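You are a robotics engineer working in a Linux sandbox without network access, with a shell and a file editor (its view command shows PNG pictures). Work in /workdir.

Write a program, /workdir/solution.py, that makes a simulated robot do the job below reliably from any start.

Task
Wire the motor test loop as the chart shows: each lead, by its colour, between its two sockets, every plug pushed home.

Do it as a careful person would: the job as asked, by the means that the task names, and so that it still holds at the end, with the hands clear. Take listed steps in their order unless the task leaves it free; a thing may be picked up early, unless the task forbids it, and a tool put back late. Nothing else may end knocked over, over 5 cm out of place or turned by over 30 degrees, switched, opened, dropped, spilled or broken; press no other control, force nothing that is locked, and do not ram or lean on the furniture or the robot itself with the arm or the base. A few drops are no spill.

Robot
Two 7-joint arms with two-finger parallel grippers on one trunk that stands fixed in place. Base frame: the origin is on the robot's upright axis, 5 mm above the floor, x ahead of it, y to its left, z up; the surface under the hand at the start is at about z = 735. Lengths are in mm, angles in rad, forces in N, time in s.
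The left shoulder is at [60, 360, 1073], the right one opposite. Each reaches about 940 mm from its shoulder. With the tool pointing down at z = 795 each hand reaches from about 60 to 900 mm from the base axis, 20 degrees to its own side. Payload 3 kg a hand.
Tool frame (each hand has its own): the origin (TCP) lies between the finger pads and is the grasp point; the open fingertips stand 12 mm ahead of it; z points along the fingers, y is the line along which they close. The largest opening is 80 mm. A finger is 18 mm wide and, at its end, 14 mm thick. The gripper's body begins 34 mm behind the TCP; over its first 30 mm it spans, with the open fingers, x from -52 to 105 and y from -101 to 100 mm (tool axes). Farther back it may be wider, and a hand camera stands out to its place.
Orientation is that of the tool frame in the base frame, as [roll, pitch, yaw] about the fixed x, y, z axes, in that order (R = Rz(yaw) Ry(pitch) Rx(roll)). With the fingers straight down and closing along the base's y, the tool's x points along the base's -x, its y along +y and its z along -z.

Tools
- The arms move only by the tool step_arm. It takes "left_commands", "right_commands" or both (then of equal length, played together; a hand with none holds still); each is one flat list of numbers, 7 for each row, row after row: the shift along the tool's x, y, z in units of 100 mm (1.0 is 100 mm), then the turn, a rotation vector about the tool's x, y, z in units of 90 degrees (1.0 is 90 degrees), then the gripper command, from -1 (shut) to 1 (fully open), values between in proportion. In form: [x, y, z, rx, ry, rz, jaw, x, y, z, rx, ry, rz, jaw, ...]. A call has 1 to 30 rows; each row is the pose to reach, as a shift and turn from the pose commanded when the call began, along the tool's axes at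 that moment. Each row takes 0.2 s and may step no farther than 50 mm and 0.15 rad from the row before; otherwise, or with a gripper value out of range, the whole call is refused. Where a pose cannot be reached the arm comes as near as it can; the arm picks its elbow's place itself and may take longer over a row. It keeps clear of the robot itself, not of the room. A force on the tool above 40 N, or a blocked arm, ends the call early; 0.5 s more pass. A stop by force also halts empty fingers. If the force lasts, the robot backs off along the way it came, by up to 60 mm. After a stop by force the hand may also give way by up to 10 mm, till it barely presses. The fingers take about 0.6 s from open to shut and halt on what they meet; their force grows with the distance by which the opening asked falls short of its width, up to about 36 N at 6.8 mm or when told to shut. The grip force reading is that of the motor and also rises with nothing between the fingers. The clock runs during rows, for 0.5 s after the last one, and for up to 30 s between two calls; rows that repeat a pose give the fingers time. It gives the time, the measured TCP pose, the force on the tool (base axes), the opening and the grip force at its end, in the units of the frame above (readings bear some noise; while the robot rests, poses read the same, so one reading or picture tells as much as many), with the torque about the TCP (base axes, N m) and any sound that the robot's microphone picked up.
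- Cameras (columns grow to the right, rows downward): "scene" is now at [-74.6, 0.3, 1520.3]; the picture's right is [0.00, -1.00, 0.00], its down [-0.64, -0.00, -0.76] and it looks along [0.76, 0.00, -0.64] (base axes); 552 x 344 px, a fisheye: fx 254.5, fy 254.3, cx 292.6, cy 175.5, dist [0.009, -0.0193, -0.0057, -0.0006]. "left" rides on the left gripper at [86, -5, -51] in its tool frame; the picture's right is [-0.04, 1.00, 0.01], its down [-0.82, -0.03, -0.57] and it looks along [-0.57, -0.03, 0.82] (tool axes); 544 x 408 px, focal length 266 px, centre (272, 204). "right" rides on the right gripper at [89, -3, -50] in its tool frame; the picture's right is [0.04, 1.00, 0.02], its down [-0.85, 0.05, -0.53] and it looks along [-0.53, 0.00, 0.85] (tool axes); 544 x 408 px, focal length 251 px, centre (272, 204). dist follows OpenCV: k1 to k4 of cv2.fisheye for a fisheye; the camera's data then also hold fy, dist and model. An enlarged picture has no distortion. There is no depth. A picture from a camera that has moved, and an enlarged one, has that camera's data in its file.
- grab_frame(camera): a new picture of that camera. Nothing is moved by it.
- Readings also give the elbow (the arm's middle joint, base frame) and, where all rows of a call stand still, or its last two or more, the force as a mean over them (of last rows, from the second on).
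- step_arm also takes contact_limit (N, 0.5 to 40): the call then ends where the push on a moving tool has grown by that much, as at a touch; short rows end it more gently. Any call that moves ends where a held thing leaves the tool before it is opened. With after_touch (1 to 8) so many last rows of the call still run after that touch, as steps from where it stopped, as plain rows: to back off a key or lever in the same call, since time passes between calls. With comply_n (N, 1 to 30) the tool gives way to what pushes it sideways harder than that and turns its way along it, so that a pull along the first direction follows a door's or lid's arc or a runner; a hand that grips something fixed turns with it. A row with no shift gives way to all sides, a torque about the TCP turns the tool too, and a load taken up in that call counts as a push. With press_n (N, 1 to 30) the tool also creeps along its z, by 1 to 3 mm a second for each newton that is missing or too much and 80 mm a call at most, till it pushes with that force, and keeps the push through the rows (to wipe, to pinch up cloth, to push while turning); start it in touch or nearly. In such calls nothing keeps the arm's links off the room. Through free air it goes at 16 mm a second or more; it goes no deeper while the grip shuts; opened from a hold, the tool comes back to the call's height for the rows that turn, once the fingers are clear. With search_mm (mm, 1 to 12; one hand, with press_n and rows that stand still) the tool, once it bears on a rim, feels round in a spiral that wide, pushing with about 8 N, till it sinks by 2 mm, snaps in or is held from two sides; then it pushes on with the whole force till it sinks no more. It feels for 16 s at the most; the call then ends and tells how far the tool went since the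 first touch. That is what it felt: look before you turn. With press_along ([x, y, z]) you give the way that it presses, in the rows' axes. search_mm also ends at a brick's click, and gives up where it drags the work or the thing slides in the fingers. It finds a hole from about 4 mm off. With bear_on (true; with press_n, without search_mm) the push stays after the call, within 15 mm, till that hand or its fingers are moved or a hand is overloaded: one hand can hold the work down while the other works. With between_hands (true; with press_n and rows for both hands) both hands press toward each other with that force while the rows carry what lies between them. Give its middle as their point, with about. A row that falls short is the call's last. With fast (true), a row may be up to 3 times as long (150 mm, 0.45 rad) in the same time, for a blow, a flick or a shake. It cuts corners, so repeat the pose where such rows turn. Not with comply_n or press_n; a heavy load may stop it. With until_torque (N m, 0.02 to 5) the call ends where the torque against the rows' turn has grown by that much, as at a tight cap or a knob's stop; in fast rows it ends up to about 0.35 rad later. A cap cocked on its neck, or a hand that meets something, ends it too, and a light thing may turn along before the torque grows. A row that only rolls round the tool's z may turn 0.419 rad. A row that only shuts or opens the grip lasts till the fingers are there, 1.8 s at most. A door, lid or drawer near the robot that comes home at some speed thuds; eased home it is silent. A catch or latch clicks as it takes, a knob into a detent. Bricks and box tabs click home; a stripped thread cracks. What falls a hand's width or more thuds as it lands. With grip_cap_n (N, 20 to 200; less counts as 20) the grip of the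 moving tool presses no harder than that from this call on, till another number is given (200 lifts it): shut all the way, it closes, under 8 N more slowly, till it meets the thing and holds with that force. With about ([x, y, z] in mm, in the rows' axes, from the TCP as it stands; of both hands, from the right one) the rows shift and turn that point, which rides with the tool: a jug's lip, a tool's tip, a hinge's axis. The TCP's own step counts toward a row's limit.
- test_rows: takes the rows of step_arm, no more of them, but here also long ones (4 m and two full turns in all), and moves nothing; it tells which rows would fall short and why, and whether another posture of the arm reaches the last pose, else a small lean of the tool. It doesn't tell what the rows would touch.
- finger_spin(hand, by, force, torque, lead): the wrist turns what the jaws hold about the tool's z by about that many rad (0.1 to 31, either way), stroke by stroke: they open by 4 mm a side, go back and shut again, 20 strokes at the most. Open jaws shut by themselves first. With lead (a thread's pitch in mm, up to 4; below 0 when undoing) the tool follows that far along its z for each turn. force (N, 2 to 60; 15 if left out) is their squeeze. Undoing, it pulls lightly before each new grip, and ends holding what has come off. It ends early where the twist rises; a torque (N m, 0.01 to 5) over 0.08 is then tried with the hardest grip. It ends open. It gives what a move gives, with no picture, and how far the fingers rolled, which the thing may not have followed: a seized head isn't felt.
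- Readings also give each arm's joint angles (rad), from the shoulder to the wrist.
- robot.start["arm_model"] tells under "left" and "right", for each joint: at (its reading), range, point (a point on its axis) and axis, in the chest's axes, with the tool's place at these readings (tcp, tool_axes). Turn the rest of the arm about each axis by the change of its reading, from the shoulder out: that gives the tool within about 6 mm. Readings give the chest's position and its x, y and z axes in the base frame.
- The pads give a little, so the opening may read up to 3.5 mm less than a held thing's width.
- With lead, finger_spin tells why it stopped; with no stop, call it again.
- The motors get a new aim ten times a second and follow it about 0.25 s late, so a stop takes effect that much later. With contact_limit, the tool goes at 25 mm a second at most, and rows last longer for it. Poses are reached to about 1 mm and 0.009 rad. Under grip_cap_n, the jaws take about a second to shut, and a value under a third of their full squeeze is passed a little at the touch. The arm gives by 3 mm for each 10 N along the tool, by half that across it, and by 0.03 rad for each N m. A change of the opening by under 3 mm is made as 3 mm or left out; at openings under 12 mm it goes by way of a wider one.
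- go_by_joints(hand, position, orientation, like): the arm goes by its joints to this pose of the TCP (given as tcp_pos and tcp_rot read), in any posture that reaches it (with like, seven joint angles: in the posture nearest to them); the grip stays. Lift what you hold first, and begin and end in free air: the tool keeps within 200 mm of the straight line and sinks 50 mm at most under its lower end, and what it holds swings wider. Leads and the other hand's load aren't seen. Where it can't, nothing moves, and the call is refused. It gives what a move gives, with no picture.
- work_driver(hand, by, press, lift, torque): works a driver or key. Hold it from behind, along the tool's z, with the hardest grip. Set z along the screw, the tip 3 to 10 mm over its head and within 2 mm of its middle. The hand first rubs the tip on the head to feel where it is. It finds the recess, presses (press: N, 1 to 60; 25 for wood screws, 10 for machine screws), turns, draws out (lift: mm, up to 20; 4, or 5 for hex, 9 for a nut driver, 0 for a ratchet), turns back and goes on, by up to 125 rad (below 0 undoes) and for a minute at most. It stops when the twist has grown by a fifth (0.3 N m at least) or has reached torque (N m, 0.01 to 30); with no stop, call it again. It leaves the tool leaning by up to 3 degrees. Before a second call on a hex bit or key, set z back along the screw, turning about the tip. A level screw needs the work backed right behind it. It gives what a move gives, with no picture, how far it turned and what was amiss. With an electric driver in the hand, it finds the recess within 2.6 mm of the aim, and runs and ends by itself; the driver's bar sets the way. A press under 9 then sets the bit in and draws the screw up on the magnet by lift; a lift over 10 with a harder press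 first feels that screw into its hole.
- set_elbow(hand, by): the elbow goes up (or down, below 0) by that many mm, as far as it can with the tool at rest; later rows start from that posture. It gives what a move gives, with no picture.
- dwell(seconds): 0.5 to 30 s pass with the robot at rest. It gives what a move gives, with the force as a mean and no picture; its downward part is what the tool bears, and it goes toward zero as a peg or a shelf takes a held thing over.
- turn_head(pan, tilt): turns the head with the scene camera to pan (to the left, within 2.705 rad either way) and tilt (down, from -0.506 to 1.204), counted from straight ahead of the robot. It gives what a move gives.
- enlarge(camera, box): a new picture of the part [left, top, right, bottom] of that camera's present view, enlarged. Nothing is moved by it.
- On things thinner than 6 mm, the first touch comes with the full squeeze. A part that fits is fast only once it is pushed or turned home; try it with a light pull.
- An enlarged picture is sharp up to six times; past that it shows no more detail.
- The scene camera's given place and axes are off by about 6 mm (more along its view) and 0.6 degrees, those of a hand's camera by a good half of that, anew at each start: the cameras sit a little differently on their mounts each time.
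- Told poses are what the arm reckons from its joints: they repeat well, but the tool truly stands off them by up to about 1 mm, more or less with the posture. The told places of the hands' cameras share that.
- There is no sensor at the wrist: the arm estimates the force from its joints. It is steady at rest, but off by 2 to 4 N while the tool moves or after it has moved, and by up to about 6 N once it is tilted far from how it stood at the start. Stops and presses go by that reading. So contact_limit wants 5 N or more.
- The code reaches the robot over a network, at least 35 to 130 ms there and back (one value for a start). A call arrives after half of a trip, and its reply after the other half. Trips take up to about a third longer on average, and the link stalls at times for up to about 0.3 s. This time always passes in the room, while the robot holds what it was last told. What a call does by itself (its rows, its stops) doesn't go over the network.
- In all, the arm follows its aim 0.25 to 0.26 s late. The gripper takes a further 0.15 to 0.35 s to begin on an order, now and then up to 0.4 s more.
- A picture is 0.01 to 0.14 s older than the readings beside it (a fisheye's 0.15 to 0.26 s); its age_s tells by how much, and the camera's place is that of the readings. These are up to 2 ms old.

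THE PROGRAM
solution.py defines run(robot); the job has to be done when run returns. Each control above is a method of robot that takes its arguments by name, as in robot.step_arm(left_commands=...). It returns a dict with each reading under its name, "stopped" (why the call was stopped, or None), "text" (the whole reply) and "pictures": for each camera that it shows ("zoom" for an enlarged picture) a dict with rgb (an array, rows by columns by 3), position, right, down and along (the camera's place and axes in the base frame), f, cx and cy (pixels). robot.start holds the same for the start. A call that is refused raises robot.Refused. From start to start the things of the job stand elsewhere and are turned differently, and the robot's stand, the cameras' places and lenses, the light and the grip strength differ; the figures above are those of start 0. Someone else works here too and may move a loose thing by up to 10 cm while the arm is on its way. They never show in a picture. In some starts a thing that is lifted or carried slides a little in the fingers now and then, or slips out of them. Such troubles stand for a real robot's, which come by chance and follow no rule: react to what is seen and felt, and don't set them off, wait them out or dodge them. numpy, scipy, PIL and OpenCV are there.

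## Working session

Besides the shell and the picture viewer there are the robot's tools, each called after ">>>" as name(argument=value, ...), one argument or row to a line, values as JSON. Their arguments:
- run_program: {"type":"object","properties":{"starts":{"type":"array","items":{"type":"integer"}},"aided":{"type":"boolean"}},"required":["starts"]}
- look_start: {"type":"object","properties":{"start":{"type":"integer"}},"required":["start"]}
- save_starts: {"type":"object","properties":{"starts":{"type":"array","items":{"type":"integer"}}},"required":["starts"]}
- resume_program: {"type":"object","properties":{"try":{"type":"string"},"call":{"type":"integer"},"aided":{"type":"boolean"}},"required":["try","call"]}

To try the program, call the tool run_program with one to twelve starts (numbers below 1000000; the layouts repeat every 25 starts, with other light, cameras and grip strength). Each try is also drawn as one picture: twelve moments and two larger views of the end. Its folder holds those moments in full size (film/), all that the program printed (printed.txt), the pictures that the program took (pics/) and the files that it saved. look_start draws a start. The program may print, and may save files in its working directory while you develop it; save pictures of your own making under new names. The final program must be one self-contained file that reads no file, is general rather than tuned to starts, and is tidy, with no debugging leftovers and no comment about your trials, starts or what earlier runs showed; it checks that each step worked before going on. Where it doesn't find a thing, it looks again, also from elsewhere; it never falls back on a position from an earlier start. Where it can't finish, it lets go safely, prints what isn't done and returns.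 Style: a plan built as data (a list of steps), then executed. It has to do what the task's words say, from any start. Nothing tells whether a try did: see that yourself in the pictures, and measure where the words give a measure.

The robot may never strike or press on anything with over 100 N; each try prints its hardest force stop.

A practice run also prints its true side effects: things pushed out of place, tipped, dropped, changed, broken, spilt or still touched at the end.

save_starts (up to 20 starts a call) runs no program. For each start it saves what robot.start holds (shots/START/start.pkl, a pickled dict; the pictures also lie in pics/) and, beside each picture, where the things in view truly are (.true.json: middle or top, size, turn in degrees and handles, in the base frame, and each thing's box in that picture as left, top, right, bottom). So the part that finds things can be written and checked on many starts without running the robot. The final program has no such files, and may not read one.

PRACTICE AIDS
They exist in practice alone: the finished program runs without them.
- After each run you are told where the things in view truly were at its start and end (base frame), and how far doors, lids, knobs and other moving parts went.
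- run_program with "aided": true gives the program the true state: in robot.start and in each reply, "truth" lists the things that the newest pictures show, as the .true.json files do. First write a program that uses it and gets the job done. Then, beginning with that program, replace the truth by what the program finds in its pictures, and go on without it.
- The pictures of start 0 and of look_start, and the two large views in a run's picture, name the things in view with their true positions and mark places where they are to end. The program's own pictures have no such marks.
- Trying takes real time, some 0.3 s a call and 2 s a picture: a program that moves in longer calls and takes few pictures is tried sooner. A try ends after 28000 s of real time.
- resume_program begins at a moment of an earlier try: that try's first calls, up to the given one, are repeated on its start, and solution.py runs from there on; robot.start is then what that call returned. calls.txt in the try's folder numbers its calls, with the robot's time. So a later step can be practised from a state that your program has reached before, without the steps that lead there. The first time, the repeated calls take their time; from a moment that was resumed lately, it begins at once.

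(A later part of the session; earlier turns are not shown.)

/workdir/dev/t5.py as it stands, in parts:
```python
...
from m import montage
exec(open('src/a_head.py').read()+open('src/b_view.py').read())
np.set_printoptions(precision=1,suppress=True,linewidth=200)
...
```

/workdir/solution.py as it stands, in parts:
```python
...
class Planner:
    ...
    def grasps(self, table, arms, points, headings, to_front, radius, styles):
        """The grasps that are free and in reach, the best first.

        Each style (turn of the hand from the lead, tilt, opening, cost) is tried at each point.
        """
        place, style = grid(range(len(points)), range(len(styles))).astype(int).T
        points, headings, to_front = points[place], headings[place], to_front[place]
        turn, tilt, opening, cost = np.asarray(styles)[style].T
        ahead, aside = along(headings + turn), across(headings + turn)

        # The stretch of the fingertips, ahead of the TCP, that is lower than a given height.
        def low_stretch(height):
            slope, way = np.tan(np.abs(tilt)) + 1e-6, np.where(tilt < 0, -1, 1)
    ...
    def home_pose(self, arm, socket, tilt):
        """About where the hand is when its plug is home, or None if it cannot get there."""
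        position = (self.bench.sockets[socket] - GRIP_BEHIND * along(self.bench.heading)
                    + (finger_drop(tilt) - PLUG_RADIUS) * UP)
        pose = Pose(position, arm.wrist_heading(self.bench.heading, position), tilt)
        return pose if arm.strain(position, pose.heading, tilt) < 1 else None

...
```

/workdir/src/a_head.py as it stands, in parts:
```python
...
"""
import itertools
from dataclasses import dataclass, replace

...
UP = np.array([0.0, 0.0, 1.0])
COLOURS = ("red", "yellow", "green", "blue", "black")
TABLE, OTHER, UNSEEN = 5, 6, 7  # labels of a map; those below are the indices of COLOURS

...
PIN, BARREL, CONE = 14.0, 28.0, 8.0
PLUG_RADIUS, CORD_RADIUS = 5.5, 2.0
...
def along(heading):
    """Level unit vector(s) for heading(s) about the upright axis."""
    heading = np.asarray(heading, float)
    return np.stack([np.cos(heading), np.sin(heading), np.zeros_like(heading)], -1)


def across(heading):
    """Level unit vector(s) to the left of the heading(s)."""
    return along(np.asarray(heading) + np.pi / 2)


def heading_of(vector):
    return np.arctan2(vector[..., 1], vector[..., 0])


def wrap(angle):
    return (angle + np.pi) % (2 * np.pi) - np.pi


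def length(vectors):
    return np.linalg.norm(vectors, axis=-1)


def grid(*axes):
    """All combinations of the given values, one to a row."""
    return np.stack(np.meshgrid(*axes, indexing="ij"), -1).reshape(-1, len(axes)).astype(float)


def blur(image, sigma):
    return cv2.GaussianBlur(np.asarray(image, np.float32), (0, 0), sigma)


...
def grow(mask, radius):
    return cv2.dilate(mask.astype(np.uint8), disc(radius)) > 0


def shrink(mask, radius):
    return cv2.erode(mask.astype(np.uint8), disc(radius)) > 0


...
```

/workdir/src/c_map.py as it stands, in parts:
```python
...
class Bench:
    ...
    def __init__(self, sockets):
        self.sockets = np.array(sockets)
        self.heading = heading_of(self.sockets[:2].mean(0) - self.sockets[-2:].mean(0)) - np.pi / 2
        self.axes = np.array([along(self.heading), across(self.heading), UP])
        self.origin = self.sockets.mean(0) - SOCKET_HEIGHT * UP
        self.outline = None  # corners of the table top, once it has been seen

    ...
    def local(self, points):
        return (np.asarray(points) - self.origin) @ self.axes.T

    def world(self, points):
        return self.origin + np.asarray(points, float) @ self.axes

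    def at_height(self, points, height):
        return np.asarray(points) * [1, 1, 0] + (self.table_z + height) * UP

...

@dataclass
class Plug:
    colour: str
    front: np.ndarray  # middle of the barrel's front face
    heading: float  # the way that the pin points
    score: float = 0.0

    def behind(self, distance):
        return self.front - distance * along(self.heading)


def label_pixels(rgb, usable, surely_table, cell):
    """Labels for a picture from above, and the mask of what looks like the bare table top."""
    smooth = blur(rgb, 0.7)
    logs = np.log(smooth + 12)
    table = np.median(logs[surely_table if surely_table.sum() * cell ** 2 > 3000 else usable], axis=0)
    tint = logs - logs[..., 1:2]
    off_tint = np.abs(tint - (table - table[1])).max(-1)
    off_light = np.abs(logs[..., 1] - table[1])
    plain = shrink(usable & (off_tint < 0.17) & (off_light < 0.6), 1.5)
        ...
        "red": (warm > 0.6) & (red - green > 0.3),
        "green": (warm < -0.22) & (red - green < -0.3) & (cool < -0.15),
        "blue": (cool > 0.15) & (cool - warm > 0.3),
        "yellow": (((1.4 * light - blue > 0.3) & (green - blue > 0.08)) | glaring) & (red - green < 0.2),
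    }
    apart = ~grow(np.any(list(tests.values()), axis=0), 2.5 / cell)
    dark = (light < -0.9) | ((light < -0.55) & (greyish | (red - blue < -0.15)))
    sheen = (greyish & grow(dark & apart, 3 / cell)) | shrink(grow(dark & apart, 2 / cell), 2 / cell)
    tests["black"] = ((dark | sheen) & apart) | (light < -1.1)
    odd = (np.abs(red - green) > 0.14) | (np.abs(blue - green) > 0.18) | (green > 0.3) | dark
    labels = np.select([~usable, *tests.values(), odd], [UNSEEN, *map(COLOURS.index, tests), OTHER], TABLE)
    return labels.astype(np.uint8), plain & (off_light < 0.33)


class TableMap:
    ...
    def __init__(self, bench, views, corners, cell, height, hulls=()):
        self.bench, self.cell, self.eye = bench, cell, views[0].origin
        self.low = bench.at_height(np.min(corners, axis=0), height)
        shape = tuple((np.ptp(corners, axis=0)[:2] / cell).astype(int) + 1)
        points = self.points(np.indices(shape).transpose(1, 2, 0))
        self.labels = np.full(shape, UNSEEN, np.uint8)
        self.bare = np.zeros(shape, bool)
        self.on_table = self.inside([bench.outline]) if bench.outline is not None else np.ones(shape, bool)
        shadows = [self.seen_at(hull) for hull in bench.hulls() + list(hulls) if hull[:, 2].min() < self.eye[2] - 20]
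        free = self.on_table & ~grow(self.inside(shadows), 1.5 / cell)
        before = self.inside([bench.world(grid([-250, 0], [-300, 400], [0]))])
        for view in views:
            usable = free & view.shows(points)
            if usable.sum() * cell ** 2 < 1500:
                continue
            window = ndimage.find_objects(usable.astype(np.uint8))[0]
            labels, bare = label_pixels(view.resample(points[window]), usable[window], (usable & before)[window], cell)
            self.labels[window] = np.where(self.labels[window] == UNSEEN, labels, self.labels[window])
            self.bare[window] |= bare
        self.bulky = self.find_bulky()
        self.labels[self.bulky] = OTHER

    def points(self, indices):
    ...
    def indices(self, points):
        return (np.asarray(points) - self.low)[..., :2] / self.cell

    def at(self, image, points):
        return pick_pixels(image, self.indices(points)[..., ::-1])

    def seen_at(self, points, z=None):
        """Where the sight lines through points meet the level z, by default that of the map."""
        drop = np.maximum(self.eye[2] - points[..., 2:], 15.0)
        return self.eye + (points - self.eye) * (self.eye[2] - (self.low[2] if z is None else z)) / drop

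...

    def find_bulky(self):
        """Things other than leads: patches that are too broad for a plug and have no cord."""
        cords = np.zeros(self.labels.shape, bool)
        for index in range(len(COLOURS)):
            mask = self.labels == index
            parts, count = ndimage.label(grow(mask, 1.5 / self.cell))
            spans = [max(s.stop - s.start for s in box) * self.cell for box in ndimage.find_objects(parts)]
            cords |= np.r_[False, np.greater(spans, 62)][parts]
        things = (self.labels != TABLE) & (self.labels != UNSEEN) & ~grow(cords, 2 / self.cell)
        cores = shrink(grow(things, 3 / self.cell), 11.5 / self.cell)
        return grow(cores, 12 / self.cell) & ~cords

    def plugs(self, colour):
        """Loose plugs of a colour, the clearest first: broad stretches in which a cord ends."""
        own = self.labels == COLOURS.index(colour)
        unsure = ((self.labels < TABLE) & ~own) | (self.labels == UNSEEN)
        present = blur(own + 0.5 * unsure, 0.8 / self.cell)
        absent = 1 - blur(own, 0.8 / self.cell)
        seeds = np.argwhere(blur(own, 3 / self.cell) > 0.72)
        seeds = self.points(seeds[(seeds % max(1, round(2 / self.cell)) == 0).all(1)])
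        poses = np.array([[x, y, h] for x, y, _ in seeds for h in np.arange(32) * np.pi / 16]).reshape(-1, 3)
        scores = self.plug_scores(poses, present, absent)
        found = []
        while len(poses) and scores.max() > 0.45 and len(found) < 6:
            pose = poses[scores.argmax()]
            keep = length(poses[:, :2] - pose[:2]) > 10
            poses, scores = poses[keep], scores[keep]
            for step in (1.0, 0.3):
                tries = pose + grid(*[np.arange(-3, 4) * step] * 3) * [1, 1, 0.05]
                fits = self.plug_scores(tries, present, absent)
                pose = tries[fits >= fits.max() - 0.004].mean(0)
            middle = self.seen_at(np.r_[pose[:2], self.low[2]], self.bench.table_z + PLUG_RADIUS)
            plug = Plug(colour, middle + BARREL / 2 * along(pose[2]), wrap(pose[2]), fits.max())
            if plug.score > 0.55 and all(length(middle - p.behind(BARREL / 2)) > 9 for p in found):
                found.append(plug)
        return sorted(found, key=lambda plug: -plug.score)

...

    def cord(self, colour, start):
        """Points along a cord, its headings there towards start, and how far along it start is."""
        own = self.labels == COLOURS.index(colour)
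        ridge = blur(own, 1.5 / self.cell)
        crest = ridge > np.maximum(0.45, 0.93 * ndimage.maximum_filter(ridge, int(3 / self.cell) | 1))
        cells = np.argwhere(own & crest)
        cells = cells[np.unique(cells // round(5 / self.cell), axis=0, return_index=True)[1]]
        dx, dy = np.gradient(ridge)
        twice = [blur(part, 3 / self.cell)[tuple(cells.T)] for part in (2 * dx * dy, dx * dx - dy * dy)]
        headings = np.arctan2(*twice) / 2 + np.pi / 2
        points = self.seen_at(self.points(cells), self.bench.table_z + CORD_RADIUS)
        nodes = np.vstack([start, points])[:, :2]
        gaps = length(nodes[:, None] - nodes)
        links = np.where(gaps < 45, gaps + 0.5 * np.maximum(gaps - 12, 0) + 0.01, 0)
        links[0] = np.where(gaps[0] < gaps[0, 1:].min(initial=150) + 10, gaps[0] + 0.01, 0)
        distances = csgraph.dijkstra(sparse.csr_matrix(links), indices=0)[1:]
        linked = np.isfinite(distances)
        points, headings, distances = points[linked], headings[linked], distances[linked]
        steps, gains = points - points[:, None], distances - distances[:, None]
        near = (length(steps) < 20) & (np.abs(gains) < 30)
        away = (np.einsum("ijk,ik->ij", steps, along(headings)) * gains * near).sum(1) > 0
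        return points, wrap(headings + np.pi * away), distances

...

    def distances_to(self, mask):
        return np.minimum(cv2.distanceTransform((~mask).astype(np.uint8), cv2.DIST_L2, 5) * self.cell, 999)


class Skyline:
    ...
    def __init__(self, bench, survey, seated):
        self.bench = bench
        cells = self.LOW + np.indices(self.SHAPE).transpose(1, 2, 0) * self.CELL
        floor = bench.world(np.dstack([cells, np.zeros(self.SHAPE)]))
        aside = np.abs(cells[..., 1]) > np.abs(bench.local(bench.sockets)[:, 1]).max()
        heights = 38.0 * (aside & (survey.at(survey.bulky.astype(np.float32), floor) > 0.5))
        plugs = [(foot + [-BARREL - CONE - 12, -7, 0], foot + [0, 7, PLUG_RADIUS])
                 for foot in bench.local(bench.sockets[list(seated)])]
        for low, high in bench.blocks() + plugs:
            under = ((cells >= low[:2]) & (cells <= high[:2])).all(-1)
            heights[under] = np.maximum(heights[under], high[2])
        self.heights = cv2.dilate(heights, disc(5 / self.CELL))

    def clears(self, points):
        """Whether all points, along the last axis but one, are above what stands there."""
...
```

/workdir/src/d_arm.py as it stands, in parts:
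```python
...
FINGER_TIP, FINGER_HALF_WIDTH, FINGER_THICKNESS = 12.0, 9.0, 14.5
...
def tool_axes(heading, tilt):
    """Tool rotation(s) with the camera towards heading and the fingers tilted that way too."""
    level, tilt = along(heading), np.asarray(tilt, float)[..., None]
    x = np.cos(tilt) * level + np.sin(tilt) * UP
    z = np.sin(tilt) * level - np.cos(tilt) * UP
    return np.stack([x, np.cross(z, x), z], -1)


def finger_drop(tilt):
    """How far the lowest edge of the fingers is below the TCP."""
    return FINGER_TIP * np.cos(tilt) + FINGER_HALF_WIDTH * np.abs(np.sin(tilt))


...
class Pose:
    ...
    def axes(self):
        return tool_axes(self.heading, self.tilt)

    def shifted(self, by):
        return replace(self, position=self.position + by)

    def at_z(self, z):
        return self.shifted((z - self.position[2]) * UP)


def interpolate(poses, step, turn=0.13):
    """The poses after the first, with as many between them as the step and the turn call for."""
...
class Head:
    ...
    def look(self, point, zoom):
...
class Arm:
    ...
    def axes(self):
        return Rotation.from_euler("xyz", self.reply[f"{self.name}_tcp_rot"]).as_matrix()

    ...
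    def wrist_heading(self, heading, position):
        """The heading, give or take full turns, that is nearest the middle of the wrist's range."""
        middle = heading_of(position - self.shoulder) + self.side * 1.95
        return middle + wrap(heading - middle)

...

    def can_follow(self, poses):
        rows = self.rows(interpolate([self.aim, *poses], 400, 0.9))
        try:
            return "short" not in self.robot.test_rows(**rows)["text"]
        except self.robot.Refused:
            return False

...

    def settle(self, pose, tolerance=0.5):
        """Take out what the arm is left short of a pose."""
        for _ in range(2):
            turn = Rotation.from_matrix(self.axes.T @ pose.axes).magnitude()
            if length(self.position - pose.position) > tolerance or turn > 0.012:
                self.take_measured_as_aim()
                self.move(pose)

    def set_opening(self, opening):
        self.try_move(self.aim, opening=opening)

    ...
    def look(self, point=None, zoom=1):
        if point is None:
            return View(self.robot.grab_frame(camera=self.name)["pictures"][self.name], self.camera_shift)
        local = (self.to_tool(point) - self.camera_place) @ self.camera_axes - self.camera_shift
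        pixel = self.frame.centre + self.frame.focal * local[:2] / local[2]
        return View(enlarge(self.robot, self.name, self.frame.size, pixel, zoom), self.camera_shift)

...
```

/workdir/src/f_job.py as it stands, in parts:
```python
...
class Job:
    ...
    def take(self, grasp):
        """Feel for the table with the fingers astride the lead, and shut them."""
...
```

View /workdir/dev/v.png

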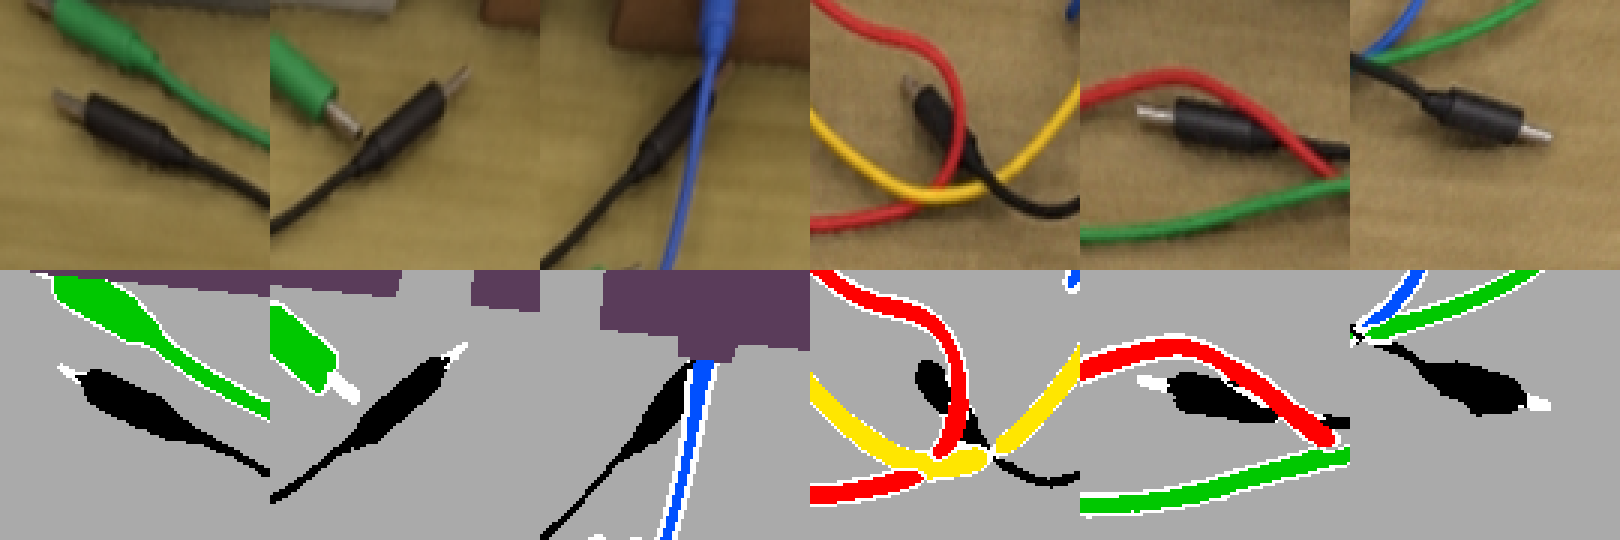

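```bash
cd /workdir && cp -r src dev/src_v1 && python3 - <<'E'
s=open('src/c_map.py').read()
s=s.replace('''    tests["black"] = ((dark | sheen) & apart) | (light < -1.1)
''','''    core = ((dark | sheen) & apart) | (light < -1.1)
    tests["black"] = core | (grow(core, 1.5 / cell) & (light < -0.4))
''')
s=s.replace('''        self.bulky = self.find_bulky()
        self.labels[self.bulky] = OTHER
''','''        self.drop_shadows(bench.local(points)[..., 0] < -8)
        self.bulky = self.find_bulky() & (np.abs(bench.local(points)[..., 1]) > bench.half_length)
        self.labels[self.bulky] = OTHER
        self.traces, self.distances = {}, {}
''')
s=s.replace('''    def find_bulky(self):''','''    def drop_shadows(self, before_boxes):
        """Dark patches that lie wholly between the boxes are no part of the black lead."""
        black = self.labels == BLACK
        self.labels[black & ~ndimage.binary_propagation(black & before_boxes, mask=grow(black, 1.5))] = OTHER

    def find_bulky(self):''')
s=s.replace('''        self.outline = None  # corners''','''        self.half_length = length(self.sockets[0] - self.sockets[-1]) / 2
        self.outline = None  # corners''')
a=s.index('    def cord(self, colour, start):'); b=s.index('    def distances_to(self, mask):')
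s=s[:a]+'''    def barrel_seen(self, colour, point, heading, stations):
        """For each station ahead of a point, whether the colour is as broad there as a barrel."""
        own = (self.labels == COLOURS.index(colour)).astype(np.float32)
        axis = point + np.outer(stations, along(heading))
        return np.mean([self.at(own, axis + aside * across(heading)) for aside in np.linspace(-5, 5, 11)], axis=0) > 0.62

    def trace(self, colour):
        """Points along a cord, its headings there (either way round), and the links between them.

        Links also span the stretches on which the cord is hidden.
        """
        if colour not in self.traces:
            own = self.labels == COLOURS.index(colour)
            ridge = blur(own, 1.5 / self.cell)
            crest = ridge > np.maximum(0.45, 0.93 * ndimage.maximum_filter(ridge, int(3 / self.cell) | 1))
            cells = np.argwhere(own & crest)
            cells = cells[np.argsort(-blur(own, 2.5 / self.cell)[tuple(cells.T)])]
            cells = cells[np.unique(cells // round(7 / self.cell), axis=0, return_index=True)[1]]
            dx, dy = np.gradient(ridge)
            twice = [blur(part, 3 / self.cell)[tuple(cells.T)] for part in (2 * dx * dy, dx * dx - dy * dy)]
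            points = self.points(cells)
            gaps = length(points[:, None] - points)
            between = points[:, None] + (points - points[:, None]) * np.linspace(0.1, 0.9, 9)[:, None, None, None]
            covered = self.at(self.distances_to(self.labels != TABLE), between).max(0) < 2.5
            links = np.where(gaps < np.where(covered, 220, 22), gaps + 0.2 * np.maximum(gaps - 14, 0), 0)
            self.traces[colour] = points, np.arctan2(*twice) / 2 + np.pi / 2, sparse.csr_matrix(links)
        return self.traces[colour]

    def cord(self, colour, start):
        """The part of a lead that can be followed from the point start."""
        points, headings, links = self.trace(colour)
        if not len(points):
            return Cord(points, headings, np.zeros(0))
        points = self.seen_at(points, self.bench.table_z + CORD_RADIUS)
        gaps = length((points - start)[:, :2])
        distances = csgraph.dijkstra(links, indices=gaps.argmin()) + gaps.min()
        points, headings, distances = (values[np.isfinite(distances)] for values in (points, headings, distances))
        steps, gains = points - points[:, None], distances - distances[:, None]
        near = (length(steps) < 22) & (np.abs(gains) < 30)
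        away = (np.einsum("ijk,ik->ij", steps, along(headings)) * gains * near).sum(1) > 0
        return Cord(points, wrap(headings + np.pi * away), distances)

    def clearances(self, colour):
        """Two images: the distance to the lead of this colour, and to everything else."""
        if colour not in self.distances:
            own = self.labels == COLOURS.index(colour)
            odd = (self.labels == OTHER) | (self.labels == BLACK)
            odd = grow(shrink(odd & ~grow(own, 3 / self.cell), 1.1 / self.cell), 1.1 / self.cell)
            foreign = (odd | ((self.labels < BLACK) & ~own)).astype(np.uint8)
            for other in set(COLOURS) - {colour}:
                points, _, links = self.trace(other)
                solid = ((links > 0).sum(1) - (links > 14).sum(1)).A1 > 0
                for ends in np.transpose(csgraph.minimum_spanning_tree(links[solid][:, solid]).nonzero()):
                    first, last = np.round(self.indices(points[solid][ends])[:, ::-1]).astype(int).tolist()
                    cv2.line(foreign, first, last, 1, round(3 / self.cell))
            foreign[self.labels == UNSEEN] = 0
            self.distances[colour] = self.distances_to(own), self.distances_to(foreign > 0)
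        return self.distances[colour]

'''+s[b:]
s=s.replace('''def label_pixels(''','''@dataclass
class Cord:
    """Points on a lead, its headings there towards a chosen place, and how far along it that is."""
    points: np.ndarray
    headings: np.ndarray
    distances: np.ndarray

    def where(self, mask):
        return Cord(self.points[mask], self.headings[mask], self.distances[mask])


def label_pixels(''')
s=s.replace('''        aside = np.abs(cells[..., 1]) > np.abs(bench.local(bench.sockets)[:, 1]).max()
        heights = 38.0 * (aside & (survey.at(survey.bulky.astype(np.float32), floor) > 0.5))
''','''        heights = 38.0 * (survey.at(survey.bulky.astype(np.float32), floor) > 0.5)
''')
s=s.replace('''        unsure = ((self.labels < TABLE) & ~own) | (self.labels == UNSEEN)
''','''        unsure = (grow((self.labels < TABLE) & ~own, 1 / self.cell) | (self.labels == UNSEEN)) & ~own
''')
open('src/c_map.py','w').write(s)

s=open('src/a_head.py').read()
s=s.replace("TABLE, OTHER, UNSEEN = 5, 6, 7  # labels of a map; those below are the indices of COLOURS","BLACK, TABLE, OTHER, UNSEEN = 4, 5, 6, 7  # labels of a map; up to BLACK they are indices of COLOURS")
s=s.replace("import itertools\n","import heapq\nimport itertools\n")
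open('src/a_head.py','w').write(s)

s=open('src/d_arm.py').read()
a=s.index('    def settle('); b=s.index('    def set_opening(')
s=s[:a]+s[b:]
s=s.replace('''    def can_follow(self, poses):''','''    def passes(self, skyline, poses, opening=24):
        """Whether the hand, and a plug in it, stay clear of what stands along this way."""
        shape = np.vstack([self.shape(opening), [[28, 0, 30]]])
        path = [poses[0]] + interpolate(poses, 12)
        return skyline.clears(np.vstack([pose.position + shape @ pose.axes.T for pose in path]))

    def can_follow(self, poses):''')
open('src/d_arm.py','w').write(s)
E
cat > src/e_plan.py <<'E'
# ---------------------------------------------------------------- choosing what to do with a lead

PLUG_TILTS = np.radians([30, 44])  # tilts at which a hand can push a plug home without meeting a box
GRIP_BEHIND = 19.0  # from the barrel's front to the middle of the grip
STANDOFF = 75.0  # how far short of home the hand stops to look at socket and plug
USABLE_LENGTH = 440.0  # from a seated plug's tail to the front of the other plug
HANG_HEIGHT, TOUCHDOWN_HEIGHT = 545.0, 500.0  # of a hand from which a whole lead hangs
OVERHANG = 62.0  # how far beside the fingers a cord hangs down
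CARRY_HEIGHT, CLEAR_HEIGHT = 62.0, 150.0  # of the TCP: above the leads, and above everything
RELAY_COST, RAKE_COST = 3.0, 7.5  # against 0 for taking a free plug straight to its socket


@dataclass(frozen=True)
class Grasp:
    arm: Arm
    pose: Pose  # with the fingers on the table
    opening: float  # 0 for shut fingers that rake the lead along
    point: np.ndarray  # on the lead
    lead_heading: float  # of the lead there, towards the plug's pin
    to_front: float  # along the lead from there to the barrel's front
    cost: float

    @property
    def on_barrel(self):
        return self.to_front < BARREL

    @property
    def flip(self):
        """0 if the plug is on the camera's side of the hand, else half a turn."""
        return np.pi * (np.cos(self.pose.heading - self.lead_heading) < 0)

    @property
    def can_plug(self):
        return self.on_barrel and not self.flip and self.pose.tilt >= PLUG_TILTS[0]


@dataclass(frozen=True)
class Transfer:
    """Take a lead along a way: to a socket, or to a place where it is better to take."""
    colour: str
    grasp: Grasp
    way: list
    cost: float
    socket: int = None


@dataclass
class Lead:
    colour: str
    sockets: list
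    seated: list  # those of its sockets that have their plug
    setbacks: list  # grasps that came to nothing
    on_top: bool = False  # whether it has been drawn out from under all other leads

    @property
    def open_sockets(self):
        return [socket for socket in self.sockets if socket not in self.seated]


def low_stretch(tilt, height):
    """From where to where, ahead of the TCP, fingertips on the table are lower than height."""
    slope, way = np.tan(np.abs(tilt)) + 1e-6, np.where(tilt < 0, -1, 1)
    edge = FINGER_TIP * np.sin(tilt) - way * FINGER_HALF_WIDTH * np.cos(tilt)
    return edge - way * height * slope, edge + way * np.minimum(height / slope, 2 * FINGER_HALF_WIDTH * np.cos(tilt))


def cheapest(things):
    return sorted(things, key=lambda thing: thing.cost)


class Planner:
    """Finds the transfers that would bring one lead on, and what they cost."""

    def __init__(self, survey, skyline, arms, lead):
        self.survey, self.skyline, self.arms, self.lead = survey, skyline, arms, lead
        self.bench = bench = survey.bench
        self.inward = along(bench.heading)
        self.anchor = bench.sockets[lead.seated[0]] - 45 * self.inward if lead.seated else None
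        self.plugs = survey.plugs(lead.colour)[:len(lead.open_sockets)]
        self.foreign = survey.clearances(lead.colour)[1]
        self.edge = survey.distances_to(~survey.on_table)

    def offers(self):
        """Pairs of a rank and a transfer, the lowest rank first; None stands for "nothing lower follows".

        A lead that has been begun goes first, then those that lie close along the boxes.
        """
        depth = -self.bench.local(self.survey.trace(self.lead.colour)[0])[:, 0].min(initial=0)
        begun = self.lead.seated or self.lead.on_top
        delay = (-6 if begun else np.clip((depth - 100) / 4, 0, 9) + depth / 100) + 0.5 * len(self.lead.setbacks)

        def ranked(least, find):
            yield delay + least, None
            yield from ((delay + transfer.cost, transfer) for transfer in cheapest(find()))

        kinds = (0, self.direct_transfers), (RELAY_COST, self.relays), (RAKE_COST, self.rakes)
        return heapq.merge(*(ranked(*kind) for kind in kinds), key=lambda offer: offer[0])

    def direct_transfers(self):
        return [t for plug in self.plugs for t in self.pluggings(self.barrel_grasps(self.survey, self.arms, plug))]

    def relays(self):
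        found = [self.barrel_grasps(self.survey, self.arms, plug) for plug in self.plugs]
        found += [self.cord_grasps(self.survey, self.arms, cord) for cord in self.loose_ends()]
        return [transfer for grasps in found for transfer in self.layings(grasps)]

    def revised(self, transfer, table):
        """What the same hand could do in place of a transfer, going by the map of a closer look."""
        grasp, colour, arms = transfer.grasp, self.lead.colour, [transfer.grasp.arm]
        plugs = sorted(table.plugs(colour), key=lambda plug: length(plug.behind(grasp.to_front) - grasp.point) - 100 * plug.score)
        if grasp.on_barrel and plugs:
            grasps = self.barrel_grasps(table, arms, plugs[0])
            direct = self.pluggings(grasps)
            if any(transfer.cost < RELAY_COST for transfer in direct):
                return cheapest(direct)
            by_cord = self.cord_grasps(table, arms, table.cord(colour, plugs[0].front))
            return cheapest(direct + self.layings(grasps) + self.layings(by_cord))
        if grasp.on_barrel:
            return []
        cord = table.cord(colour, grasp.point)
        turns = wrap(2 * (cord.headings - grasp.lead_heading)) / 2
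        cord = Cord(cord.points, grasp.lead_heading + turns,
                    grasp.to_front - (cord.points - grasp.point) @ along(grasp.lead_heading))
        near = (length(cord.points - grasp.point) < 30) & (np.abs(turns) < 0.8)
        return cheapest(self.layings(self.cord_grasps(table, arms, cord.where(near))))

    def loose_ends(self):
        """The cord, once from each loose end. Where no plug is seen, the end is where the cord is lost."""
        survey, colour = self.survey, self.lead.colour
        ends = [survey.cord(colour, plug.front) for plug in self.plugs]
        points = survey.trace(colour)[0]
        if len(points) and len(ends) < len(self.lead.open_sockets):
            known = ends[0] if ends else survey.cord(colour, np.median(points, axis=0) if self.anchor is None else self.anchor)
            while len(ends) < len(self.lead.open_sockets):
                known = survey.cord(colour, known.points[known.distances.argmax()])
                ends.append(replace(known, distances=known.distances + 15))
        return ends

    # Taking hold

    def grasps(self, table, arms, cord, radius, styles):
        """The grasps that are free and in reach, the best first.

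        Each style (turn of the hand from the lead, tilt, opening, cost) is tried at each point.
        """
        place, style = grid(range(len(cord.points)), range(len(styles))).astype(int).T
        points, headings, to_front = cord.points[place], cord.headings[place], cord.distances[place]
        turn, tilt, opening, cost = np.asarray(styles)[style].T
        ahead, aside = along(headings + turn), across(headings + turn)
        positions = self.bench.at_height(points - ahead * np.mean(low_stretch(tilt, radius), axis=0)[:, None],
                                         finger_drop(tilt)[:, None])
        stations = np.linspace(*low_stretch(tilt, radius / 2 + 4), 4).T

        def room(distances, offsets):
            offsets = np.hstack([offsets, -offsets])
            spots = (positions[:, None, None] + ahead[:, None, None] * stations[:, :, None, None]
                     + aside[:, None, None] * offsets[:, None, :, None])
            return table.at(distances, spots).min((1, 2))

        own, foreign = table.clearances(self.lead.colour)
        under = opening[:, None] / 2 + np.linspace(0, FINGER_THICKNESS, 4)
        spare = room(foreign, np.hstack([under, opening[:, None] / 2 * np.linspace(0.1, 0.85, 4)]))
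        astride = room(own, under + (3 if radius > CORD_RADIUS else 0))
        cost = cost + np.maximum(8 - spare, 0) ** 2 / 12 + np.maximum(3 - astride, 0) * 0.6
        cost += np.maximum(to_front - 60, 0) / 70 + self.penalty(points, tilt)
        found = []
        for arm, width in itertools.product(arms, np.unique(opening)):
            wrist = arm.wrist_heading(headings + turn, positions)
            strain = arm.strain(positions, wrist, tilt)
            good = np.flatnonzero((opening == width) & (strain < 1) & (spare > 1) & (astride > 0.8))
            hands = positions[good, None] + arm.shape(width) @ tool_axes(wrist[good], tilt[good]).transpose(0, 2, 1)
            found += [Grasp(arm, Pose(positions[i], wrist[i], tilt[i]), width, points[i], headings[i],
                            to_front[i], cost[i] + strain[i]) for i in good[self.skyline.clears(hands)]]
        return cheapest(found)

    def penalty(self, points, tilt):
        """The added cost of trying again what has failed before."""
        return sum((length(points - failed.point) < 18) * (0.8 + 0.8 * (tilt == failed.pose.tilt))
                   for failed in self.lead.setbacks)

    def barrel_grasps(self, table, arms, plug):
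        leans = [(0, PLUG_TILTS[0], 0), (0, PLUG_TILTS[1], 0.6), (0, 0, 0), (np.pi, 0, 0), (np.pi, PLUG_TILTS[0], 0.3)]
        skews = [(0, 22, 0), (0, 19, 0.4), (0, 16, 1.0), (20, 28, 0.6), (-20, 28, 0.6), (38, 40, 1.6), (-38, 40, 1.6)]
        axis = plug.behind(np.linspace(0, BARREL + CONE, 9)[:, None])
        propped = 1.5 * (table.at(table.clearances(plug.colour)[1], axis).min() < 3)
        styles = [(flip + np.radians(skew), tilt, opening, cost + more + propped)
                  for flip, tilt, cost in leans for skew, opening, more in skews]
        barrel = Cord(plug.behind(GRIP_BEHIND)[None], np.array([plug.heading]), np.array([GRIP_BEHIND]))
        return self.grasps(table, arms, barrel, PLUG_RADIUS, styles)

    def cord_grasps(self, table, arms, cord):
        """Beside the boxes the hand only fits at a slant to the cord, which turns as the fingers shut."""
        styles = [(flip + way * np.radians(skew), np.radians(tilt), opening, (skew / 45) ** 2 + abs(tilt) / 40)
                  for flip in (0, np.pi) for tilt in (0, -15, 15, 30, 44)
                  for skew, opening in ((0, 15), (25, 25), (45, 38), (58, 52), (68, 72)) for way in {1, 1 - 2 * (skew > 0)}]
        cord = cord.where((cord.distances > BARREL + CONE + 16) & (cord.distances < 270))
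        grasps = self.grasps(table, arms, cord, CORD_RADIUS, styles) if len(cord.points) else []
        return [grasp for grasp in grasps if grasp.to_front > BARREL + CONE + 4 + grasp.opening / 2]

    def rakes(self):
        """Transfers that draw the cord away from the boxes with the shut fingertips."""
        bench, survey, found = self.bench, self.survey, []
        lanes = np.linspace(-45, 45, 13)
        runs = np.arange(0, 56, 5.0)
        for cord in self.loose_ends():
            cord = cord.where((bench.local(cord.points)[:, 0] > -90) & (cord.distances > 60) & (cord.distances < 270)
                              & (np.abs(np.sin(cord.headings - bench.heading)) > 0.75))
            for point, heading, distance in zip(cord.points, cord.headings, cord.distances):
                swept = grid(runs, lanes, [0])
                swept[:, 0] = np.abs(swept[:, 1]) * 0.4 - swept[:, 0]
                free = np.minimum.accumulate(survey.at(self.foreign, point + swept @ bench.axes).reshape(len(runs), -1).min(1))
                run = max(runs[free > 20].max(initial=0), 25)
                spare = survey.at(self.foreign, point + grid([4, 10, 16], [-14, 0, 14], [0]) @ bench.axes).min()
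                slant = 14 * abs(np.tan(heading - bench.heading + np.pi / 2))
                cost = RAKE_COST + abs(distance - 100) / 120 + max(20 - free[5], 0) / 8 + (55 - run) / 30 + 3 * (spare < 2)
                for arm, tilt, gap in itertools.product(self.arms, PLUG_TILTS, (9, 5, 2)):
                    position = bench.at_height(point + (gap + slant - low_stretch(tilt, 0)[0]) * self.inward, finger_drop(tilt))
                    pose = Pose(position, arm.wrist_heading(bench.heading, position), tilt)
                    strain = arm.strain(position, pose.heading, tilt)
                    if strain < 1 and self.skyline.clears(position + arm.shape(0) @ pose.axes.T):
                        grasp = Grasp(arm, pose, 0, point, heading, distance,
                                      cost + strain + tilt / 2 + (9 - gap) ** 2 / 30 + self.penalty(point, tilt))
                        found.append(Transfer(self.lead.colour, grasp, [pose.shifted(-(run + gap) * self.inward)], grasp.cost))
        return cheapest(found)[:3]

    # Going to a socket

    def home_pose(self, arm, socket, tilt):
        """About where the hand is when its plug is home, or None if it cannot get there."""
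        position = self.bench.sockets[socket] - GRIP_BEHIND * self.inward + (finger_drop(tilt) - PLUG_RADIUS) * UP
        pose = Pose(position, arm.wrist_heading(self.bench.heading, position), tilt)
        return pose if arm.strain(position, pose.heading, tilt) < 1 else None

    def pluggings(self, grasps):
        """Transfers that take a plug to a socket, for the best grasp of each arm and tilt.

        The first plug of a lead is lifted till the lead hangs free, and the other one is landed on a free spot.
        """
        best, found = {}, []
        for grasp in grasps:
            if grasp.can_plug:
                best.setdefault((grasp.arm, grasp.pose.tilt), grasp)
        for grasp, socket in itertools.product(best.values(), self.lead.open_sockets):
            arm, home = grasp.arm, self.home_pose(grasp.arm, socket, grasp.pose.tilt)
            if home is None:
                continue
            cost = grasp.cost + arm.strain(home.position, home.heading, home.tilt)
            last = [home.shifted(-STANDOFF * self.inward + 15 * UP)]
            rest = [other for other in self.lead.open_sockets if other != socket]
            if rest and not self.tail_can_stay(grasp, socket, rest[0]):
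                more, poses = self.landing(grasp, home, rest[0])
                cost, last = cost + more, poses + last
            else:
                cost += 4 * (abs(home.heading - grasp.pose.heading) > 3.6)
            if np.isfinite(cost):
                found.append(Transfer(self.lead.colour, grasp, self.carrying(arm, grasp.pose, last), cost, socket))
        return found

    def tail_can_stay(self, grasp, socket, rest):
        """Whether the other plug may be left where it is while this one goes to its socket."""
        if not self.lead.on_top or len(self.plugs) < 2:
            return False
        tail, sockets = max(self.plugs, key=lambda plug: length(plug.front - grasp.point)), self.bench.sockets
        return (length(sockets[socket] - tail.front) < USABLE_LENGTH - 60
                and (sockets[rest] - sockets[socket]) @ (tail.front - grasp.point) > 0
                and any(other.can_plug and other.cost < 1.5 and self.home_pose(other.arm, rest, other.pose.tilt)
                        for other in self.barrel_grasps(self.survey, self.arms, tail)))

    def carrying(self, arm, start, last):
        """The way from start through the last poses, over the lowest safe height."""
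        z = max(self.bench.table_z + CARRY_HEIGHT, start.position[2])
        while not arm.passes(self.skyline, [start.at_z(z), last[0].at_z(max(z, last[0].position[2]))]):
            z += 12
        return [start.at_z(z), last[0].at_z(max(z, last[0].position[2])), *last]

    # Putting a plug down

    def spot_costs(self, points, headings, sockets, scatter):
        """The cost of leaving a plug, give or take scatter, at each point with each heading."""
        bench, survey = self.bench, self.survey
        cost = np.full(len(points), np.inf)
        for taker, socket, tilt in itertools.product(self.arms, sockets, PLUG_TILTS):
            if self.home_pose(taker, socket, tilt):
                positions, tilts = bench.at_height(points, finger_drop(tilt)), np.full(len(points), tilt)
                wrist = taker.wrist_heading(headings, positions)
                strain = np.max([taker.strain(positions, wrist + play, tilts) for play in (-0.3, 0.3)], axis=0)
                fits = (strain < 1) & (np.abs(wrist - bench.heading) < np.pi)
                way = length(points - bench.sockets[socket])
                cost = np.minimum(cost, np.where(fits, strain + way / 500 + 2 * (tilt - PLUG_TILTS[0]), np.inf))
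        turn = np.minimum(np.abs(wrap(headings - bench.heading)) + 0.4, np.pi / 2)
        cost[-bench.local(points)[:, 0] < np.maximum(102 * np.sin(turn), 50) + scatter] = np.inf
        cost[survey.at(self.edge, points) < 35 + scatter] = np.inf
        cost += np.maximum(110 - survey.at(survey.distances_to(survey.bulky), points), 0) / 40
        patch = grid([-14, 0, 16], [-22, -11, 0, 11, 22])
        patches = points[:, None] + along(headings)[:, None] * patch[:, :1] + across(headings)[:, None] * patch[:, 1:]
        return cost + 4 * np.exp(-survey.at(self.foreign, patches).min(1) / scatter)

    def landing(self, grasp, home, rest):
        """The cost and the poses of hanging the lead free and landing its tail for the socket rest."""
        bench, arm = self.bench, grasp.arm
        spots = grid(np.arange(-240, -60, 10), np.arange(-340, 381, 10), [0])
        points, beside = bench.world(spots), spots[:, 1] - bench.local(home.position)[1]
        headings = bench.heading + np.arctan2(beside / 2, spots[:, 0] + 300)
        hands = bench.at_height(points + OVERHANG * self.inward, HANG_HEIGHT)
        strain = arm.strain(hands, np.full(len(hands), home.heading), np.full(len(hands), home.tilt))
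        cost = self.spot_costs(points, headings, [rest], 18) + np.where(strain < 1, 0.5 * strain, np.inf)
        cost[(np.abs(beside) < 80) | (length(points - home.position) > USABLE_LENGTH - 70)] = np.inf
        cost += 1.5 * (beside * bench.local(bench.sockets[rest] - home.position + bench.origin)[1] < 0)
        best = cost.argmin()
        hang = replace(home, position=hands[best])
        touchdown = hang.at_z(bench.table_z + TOUCHDOWN_HEIGHT)

        # The lead is drawn out along itself, so the hand rises close to where it took hold.
        way = length(hands - grasp.point) + 1000 * (strain > 0.7) + 2 * np.abs(spots[:, 0] + 160)
        top = replace(home, position=hands[(way + 3 * np.maximum(np.abs(spots[:, 1]) - bench.half_length, 0)).argmin()])
        return 0.5 * cost[best], [top, hang, touchdown, touchdown.shifted(-130 * (along(headings[best]) + UP))]

    def laying(self, grasp, start=None):
        """The transfer that lays the grasped end where a hand can take it to its socket; else None."""
        bench, survey, arm, tilt = self.bench, self.survey, grasp.arm, grasp.pose.tilt
        spots = grid(np.arange(-250, -60, 12), np.arange(-336, 373, 12), np.radians(np.arange(-120, 121, 20)))
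        points, headings = bench.world(spots * [1, 1, 0]), bench.heading + spots[:, 2]
        trail = grasp.to_front - GRIP_BEHIND
        cost = self.spot_costs(points, headings, self.lead.open_sockets, 12 + trail / 20)
        points, headings, cost = (values[np.isfinite(cost)] for values in (points, headings, cost))

        # The hand sets the dangling plug on its spot, and lays the cord down as it backs away.
        height = finger_drop(tilt) + 22 + trail
        tops = bench.at_height(points - min(0.8 * trail, OVERHANG) * along(headings), height)
        drops = bench.at_height(points - trail * along(headings), finger_drop(tilt))
        wrist, tilts = arm.wrist_heading(headings + grasp.flip, drops), np.full(len(points), tilt)
        strain = np.maximum(arm.strain(drops, wrist, tilts), arm.strain(tops, wrist, tilts))
        cost += np.where(strain < 1, 0.5 * strain, np.inf) + (wrist - grasp.pose.heading) ** 2 / 8
        cost += length(drops - grasp.point) / 500 + np.maximum(22 - survey.at(self.foreign, drops), 0) / 30
        cost[survey.at(self.edge, drops) < 25] = np.inf
        if self.anchor is not None:
            taut = np.maximum(length(drops - self.anchor), length(tops - self.anchor)) + grasp.to_front - USABLE_LENGTH
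            cost[taut > 0] = np.inf

        # A cord that is left bent or pushed together springs back and takes the plug along.
        before, behind = (survey.cord(self.lead.colour, grasp.point + way * along(grasp.lead_heading)) for way in (15, -20))
        if len(before.points) == len(behind.points) > 0:
            cord = before.where(before.distances >= behind.distances)
            if len(cord.points):
                lie = drops - cord.points[np.abs(cord.distances - 190).argmin()]
                cost += 0.6 * wrap(headings - heading_of(lie)) ** 2 + np.maximum(130 - length(lie), 0) / 60
        for i in np.argsort(cost)[:200]:
            top, goal = Pose(tops[i], wrist[i], tilt), Pose(drops[i], wrist[i], tilt)
            if np.isfinite(cost[i]) and arm.passes(self.skyline, [top, goal]):
                way = self.carrying(arm, start or grasp.pose, [top, goal.shifted(20 * UP), goal])
                return Transfer(self.lead.colour, grasp, way, RELAY_COST + grasp.cost + 0.5 * cost[i])
        return None

    def layings(self, grasps):
        """Transfers that lay the lead down, for the best grasp of each arm and way round."""
        best = {}
        for grasp in grasps:
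            if grasp.cost < grasps[0].cost + 2.5:
                best.setdefault((grasp.arm, grasp.flip), grasp)
        return [transfer for transfer in map(self.laying, best.values()) if transfer]


E
```

```text
(no output)
```

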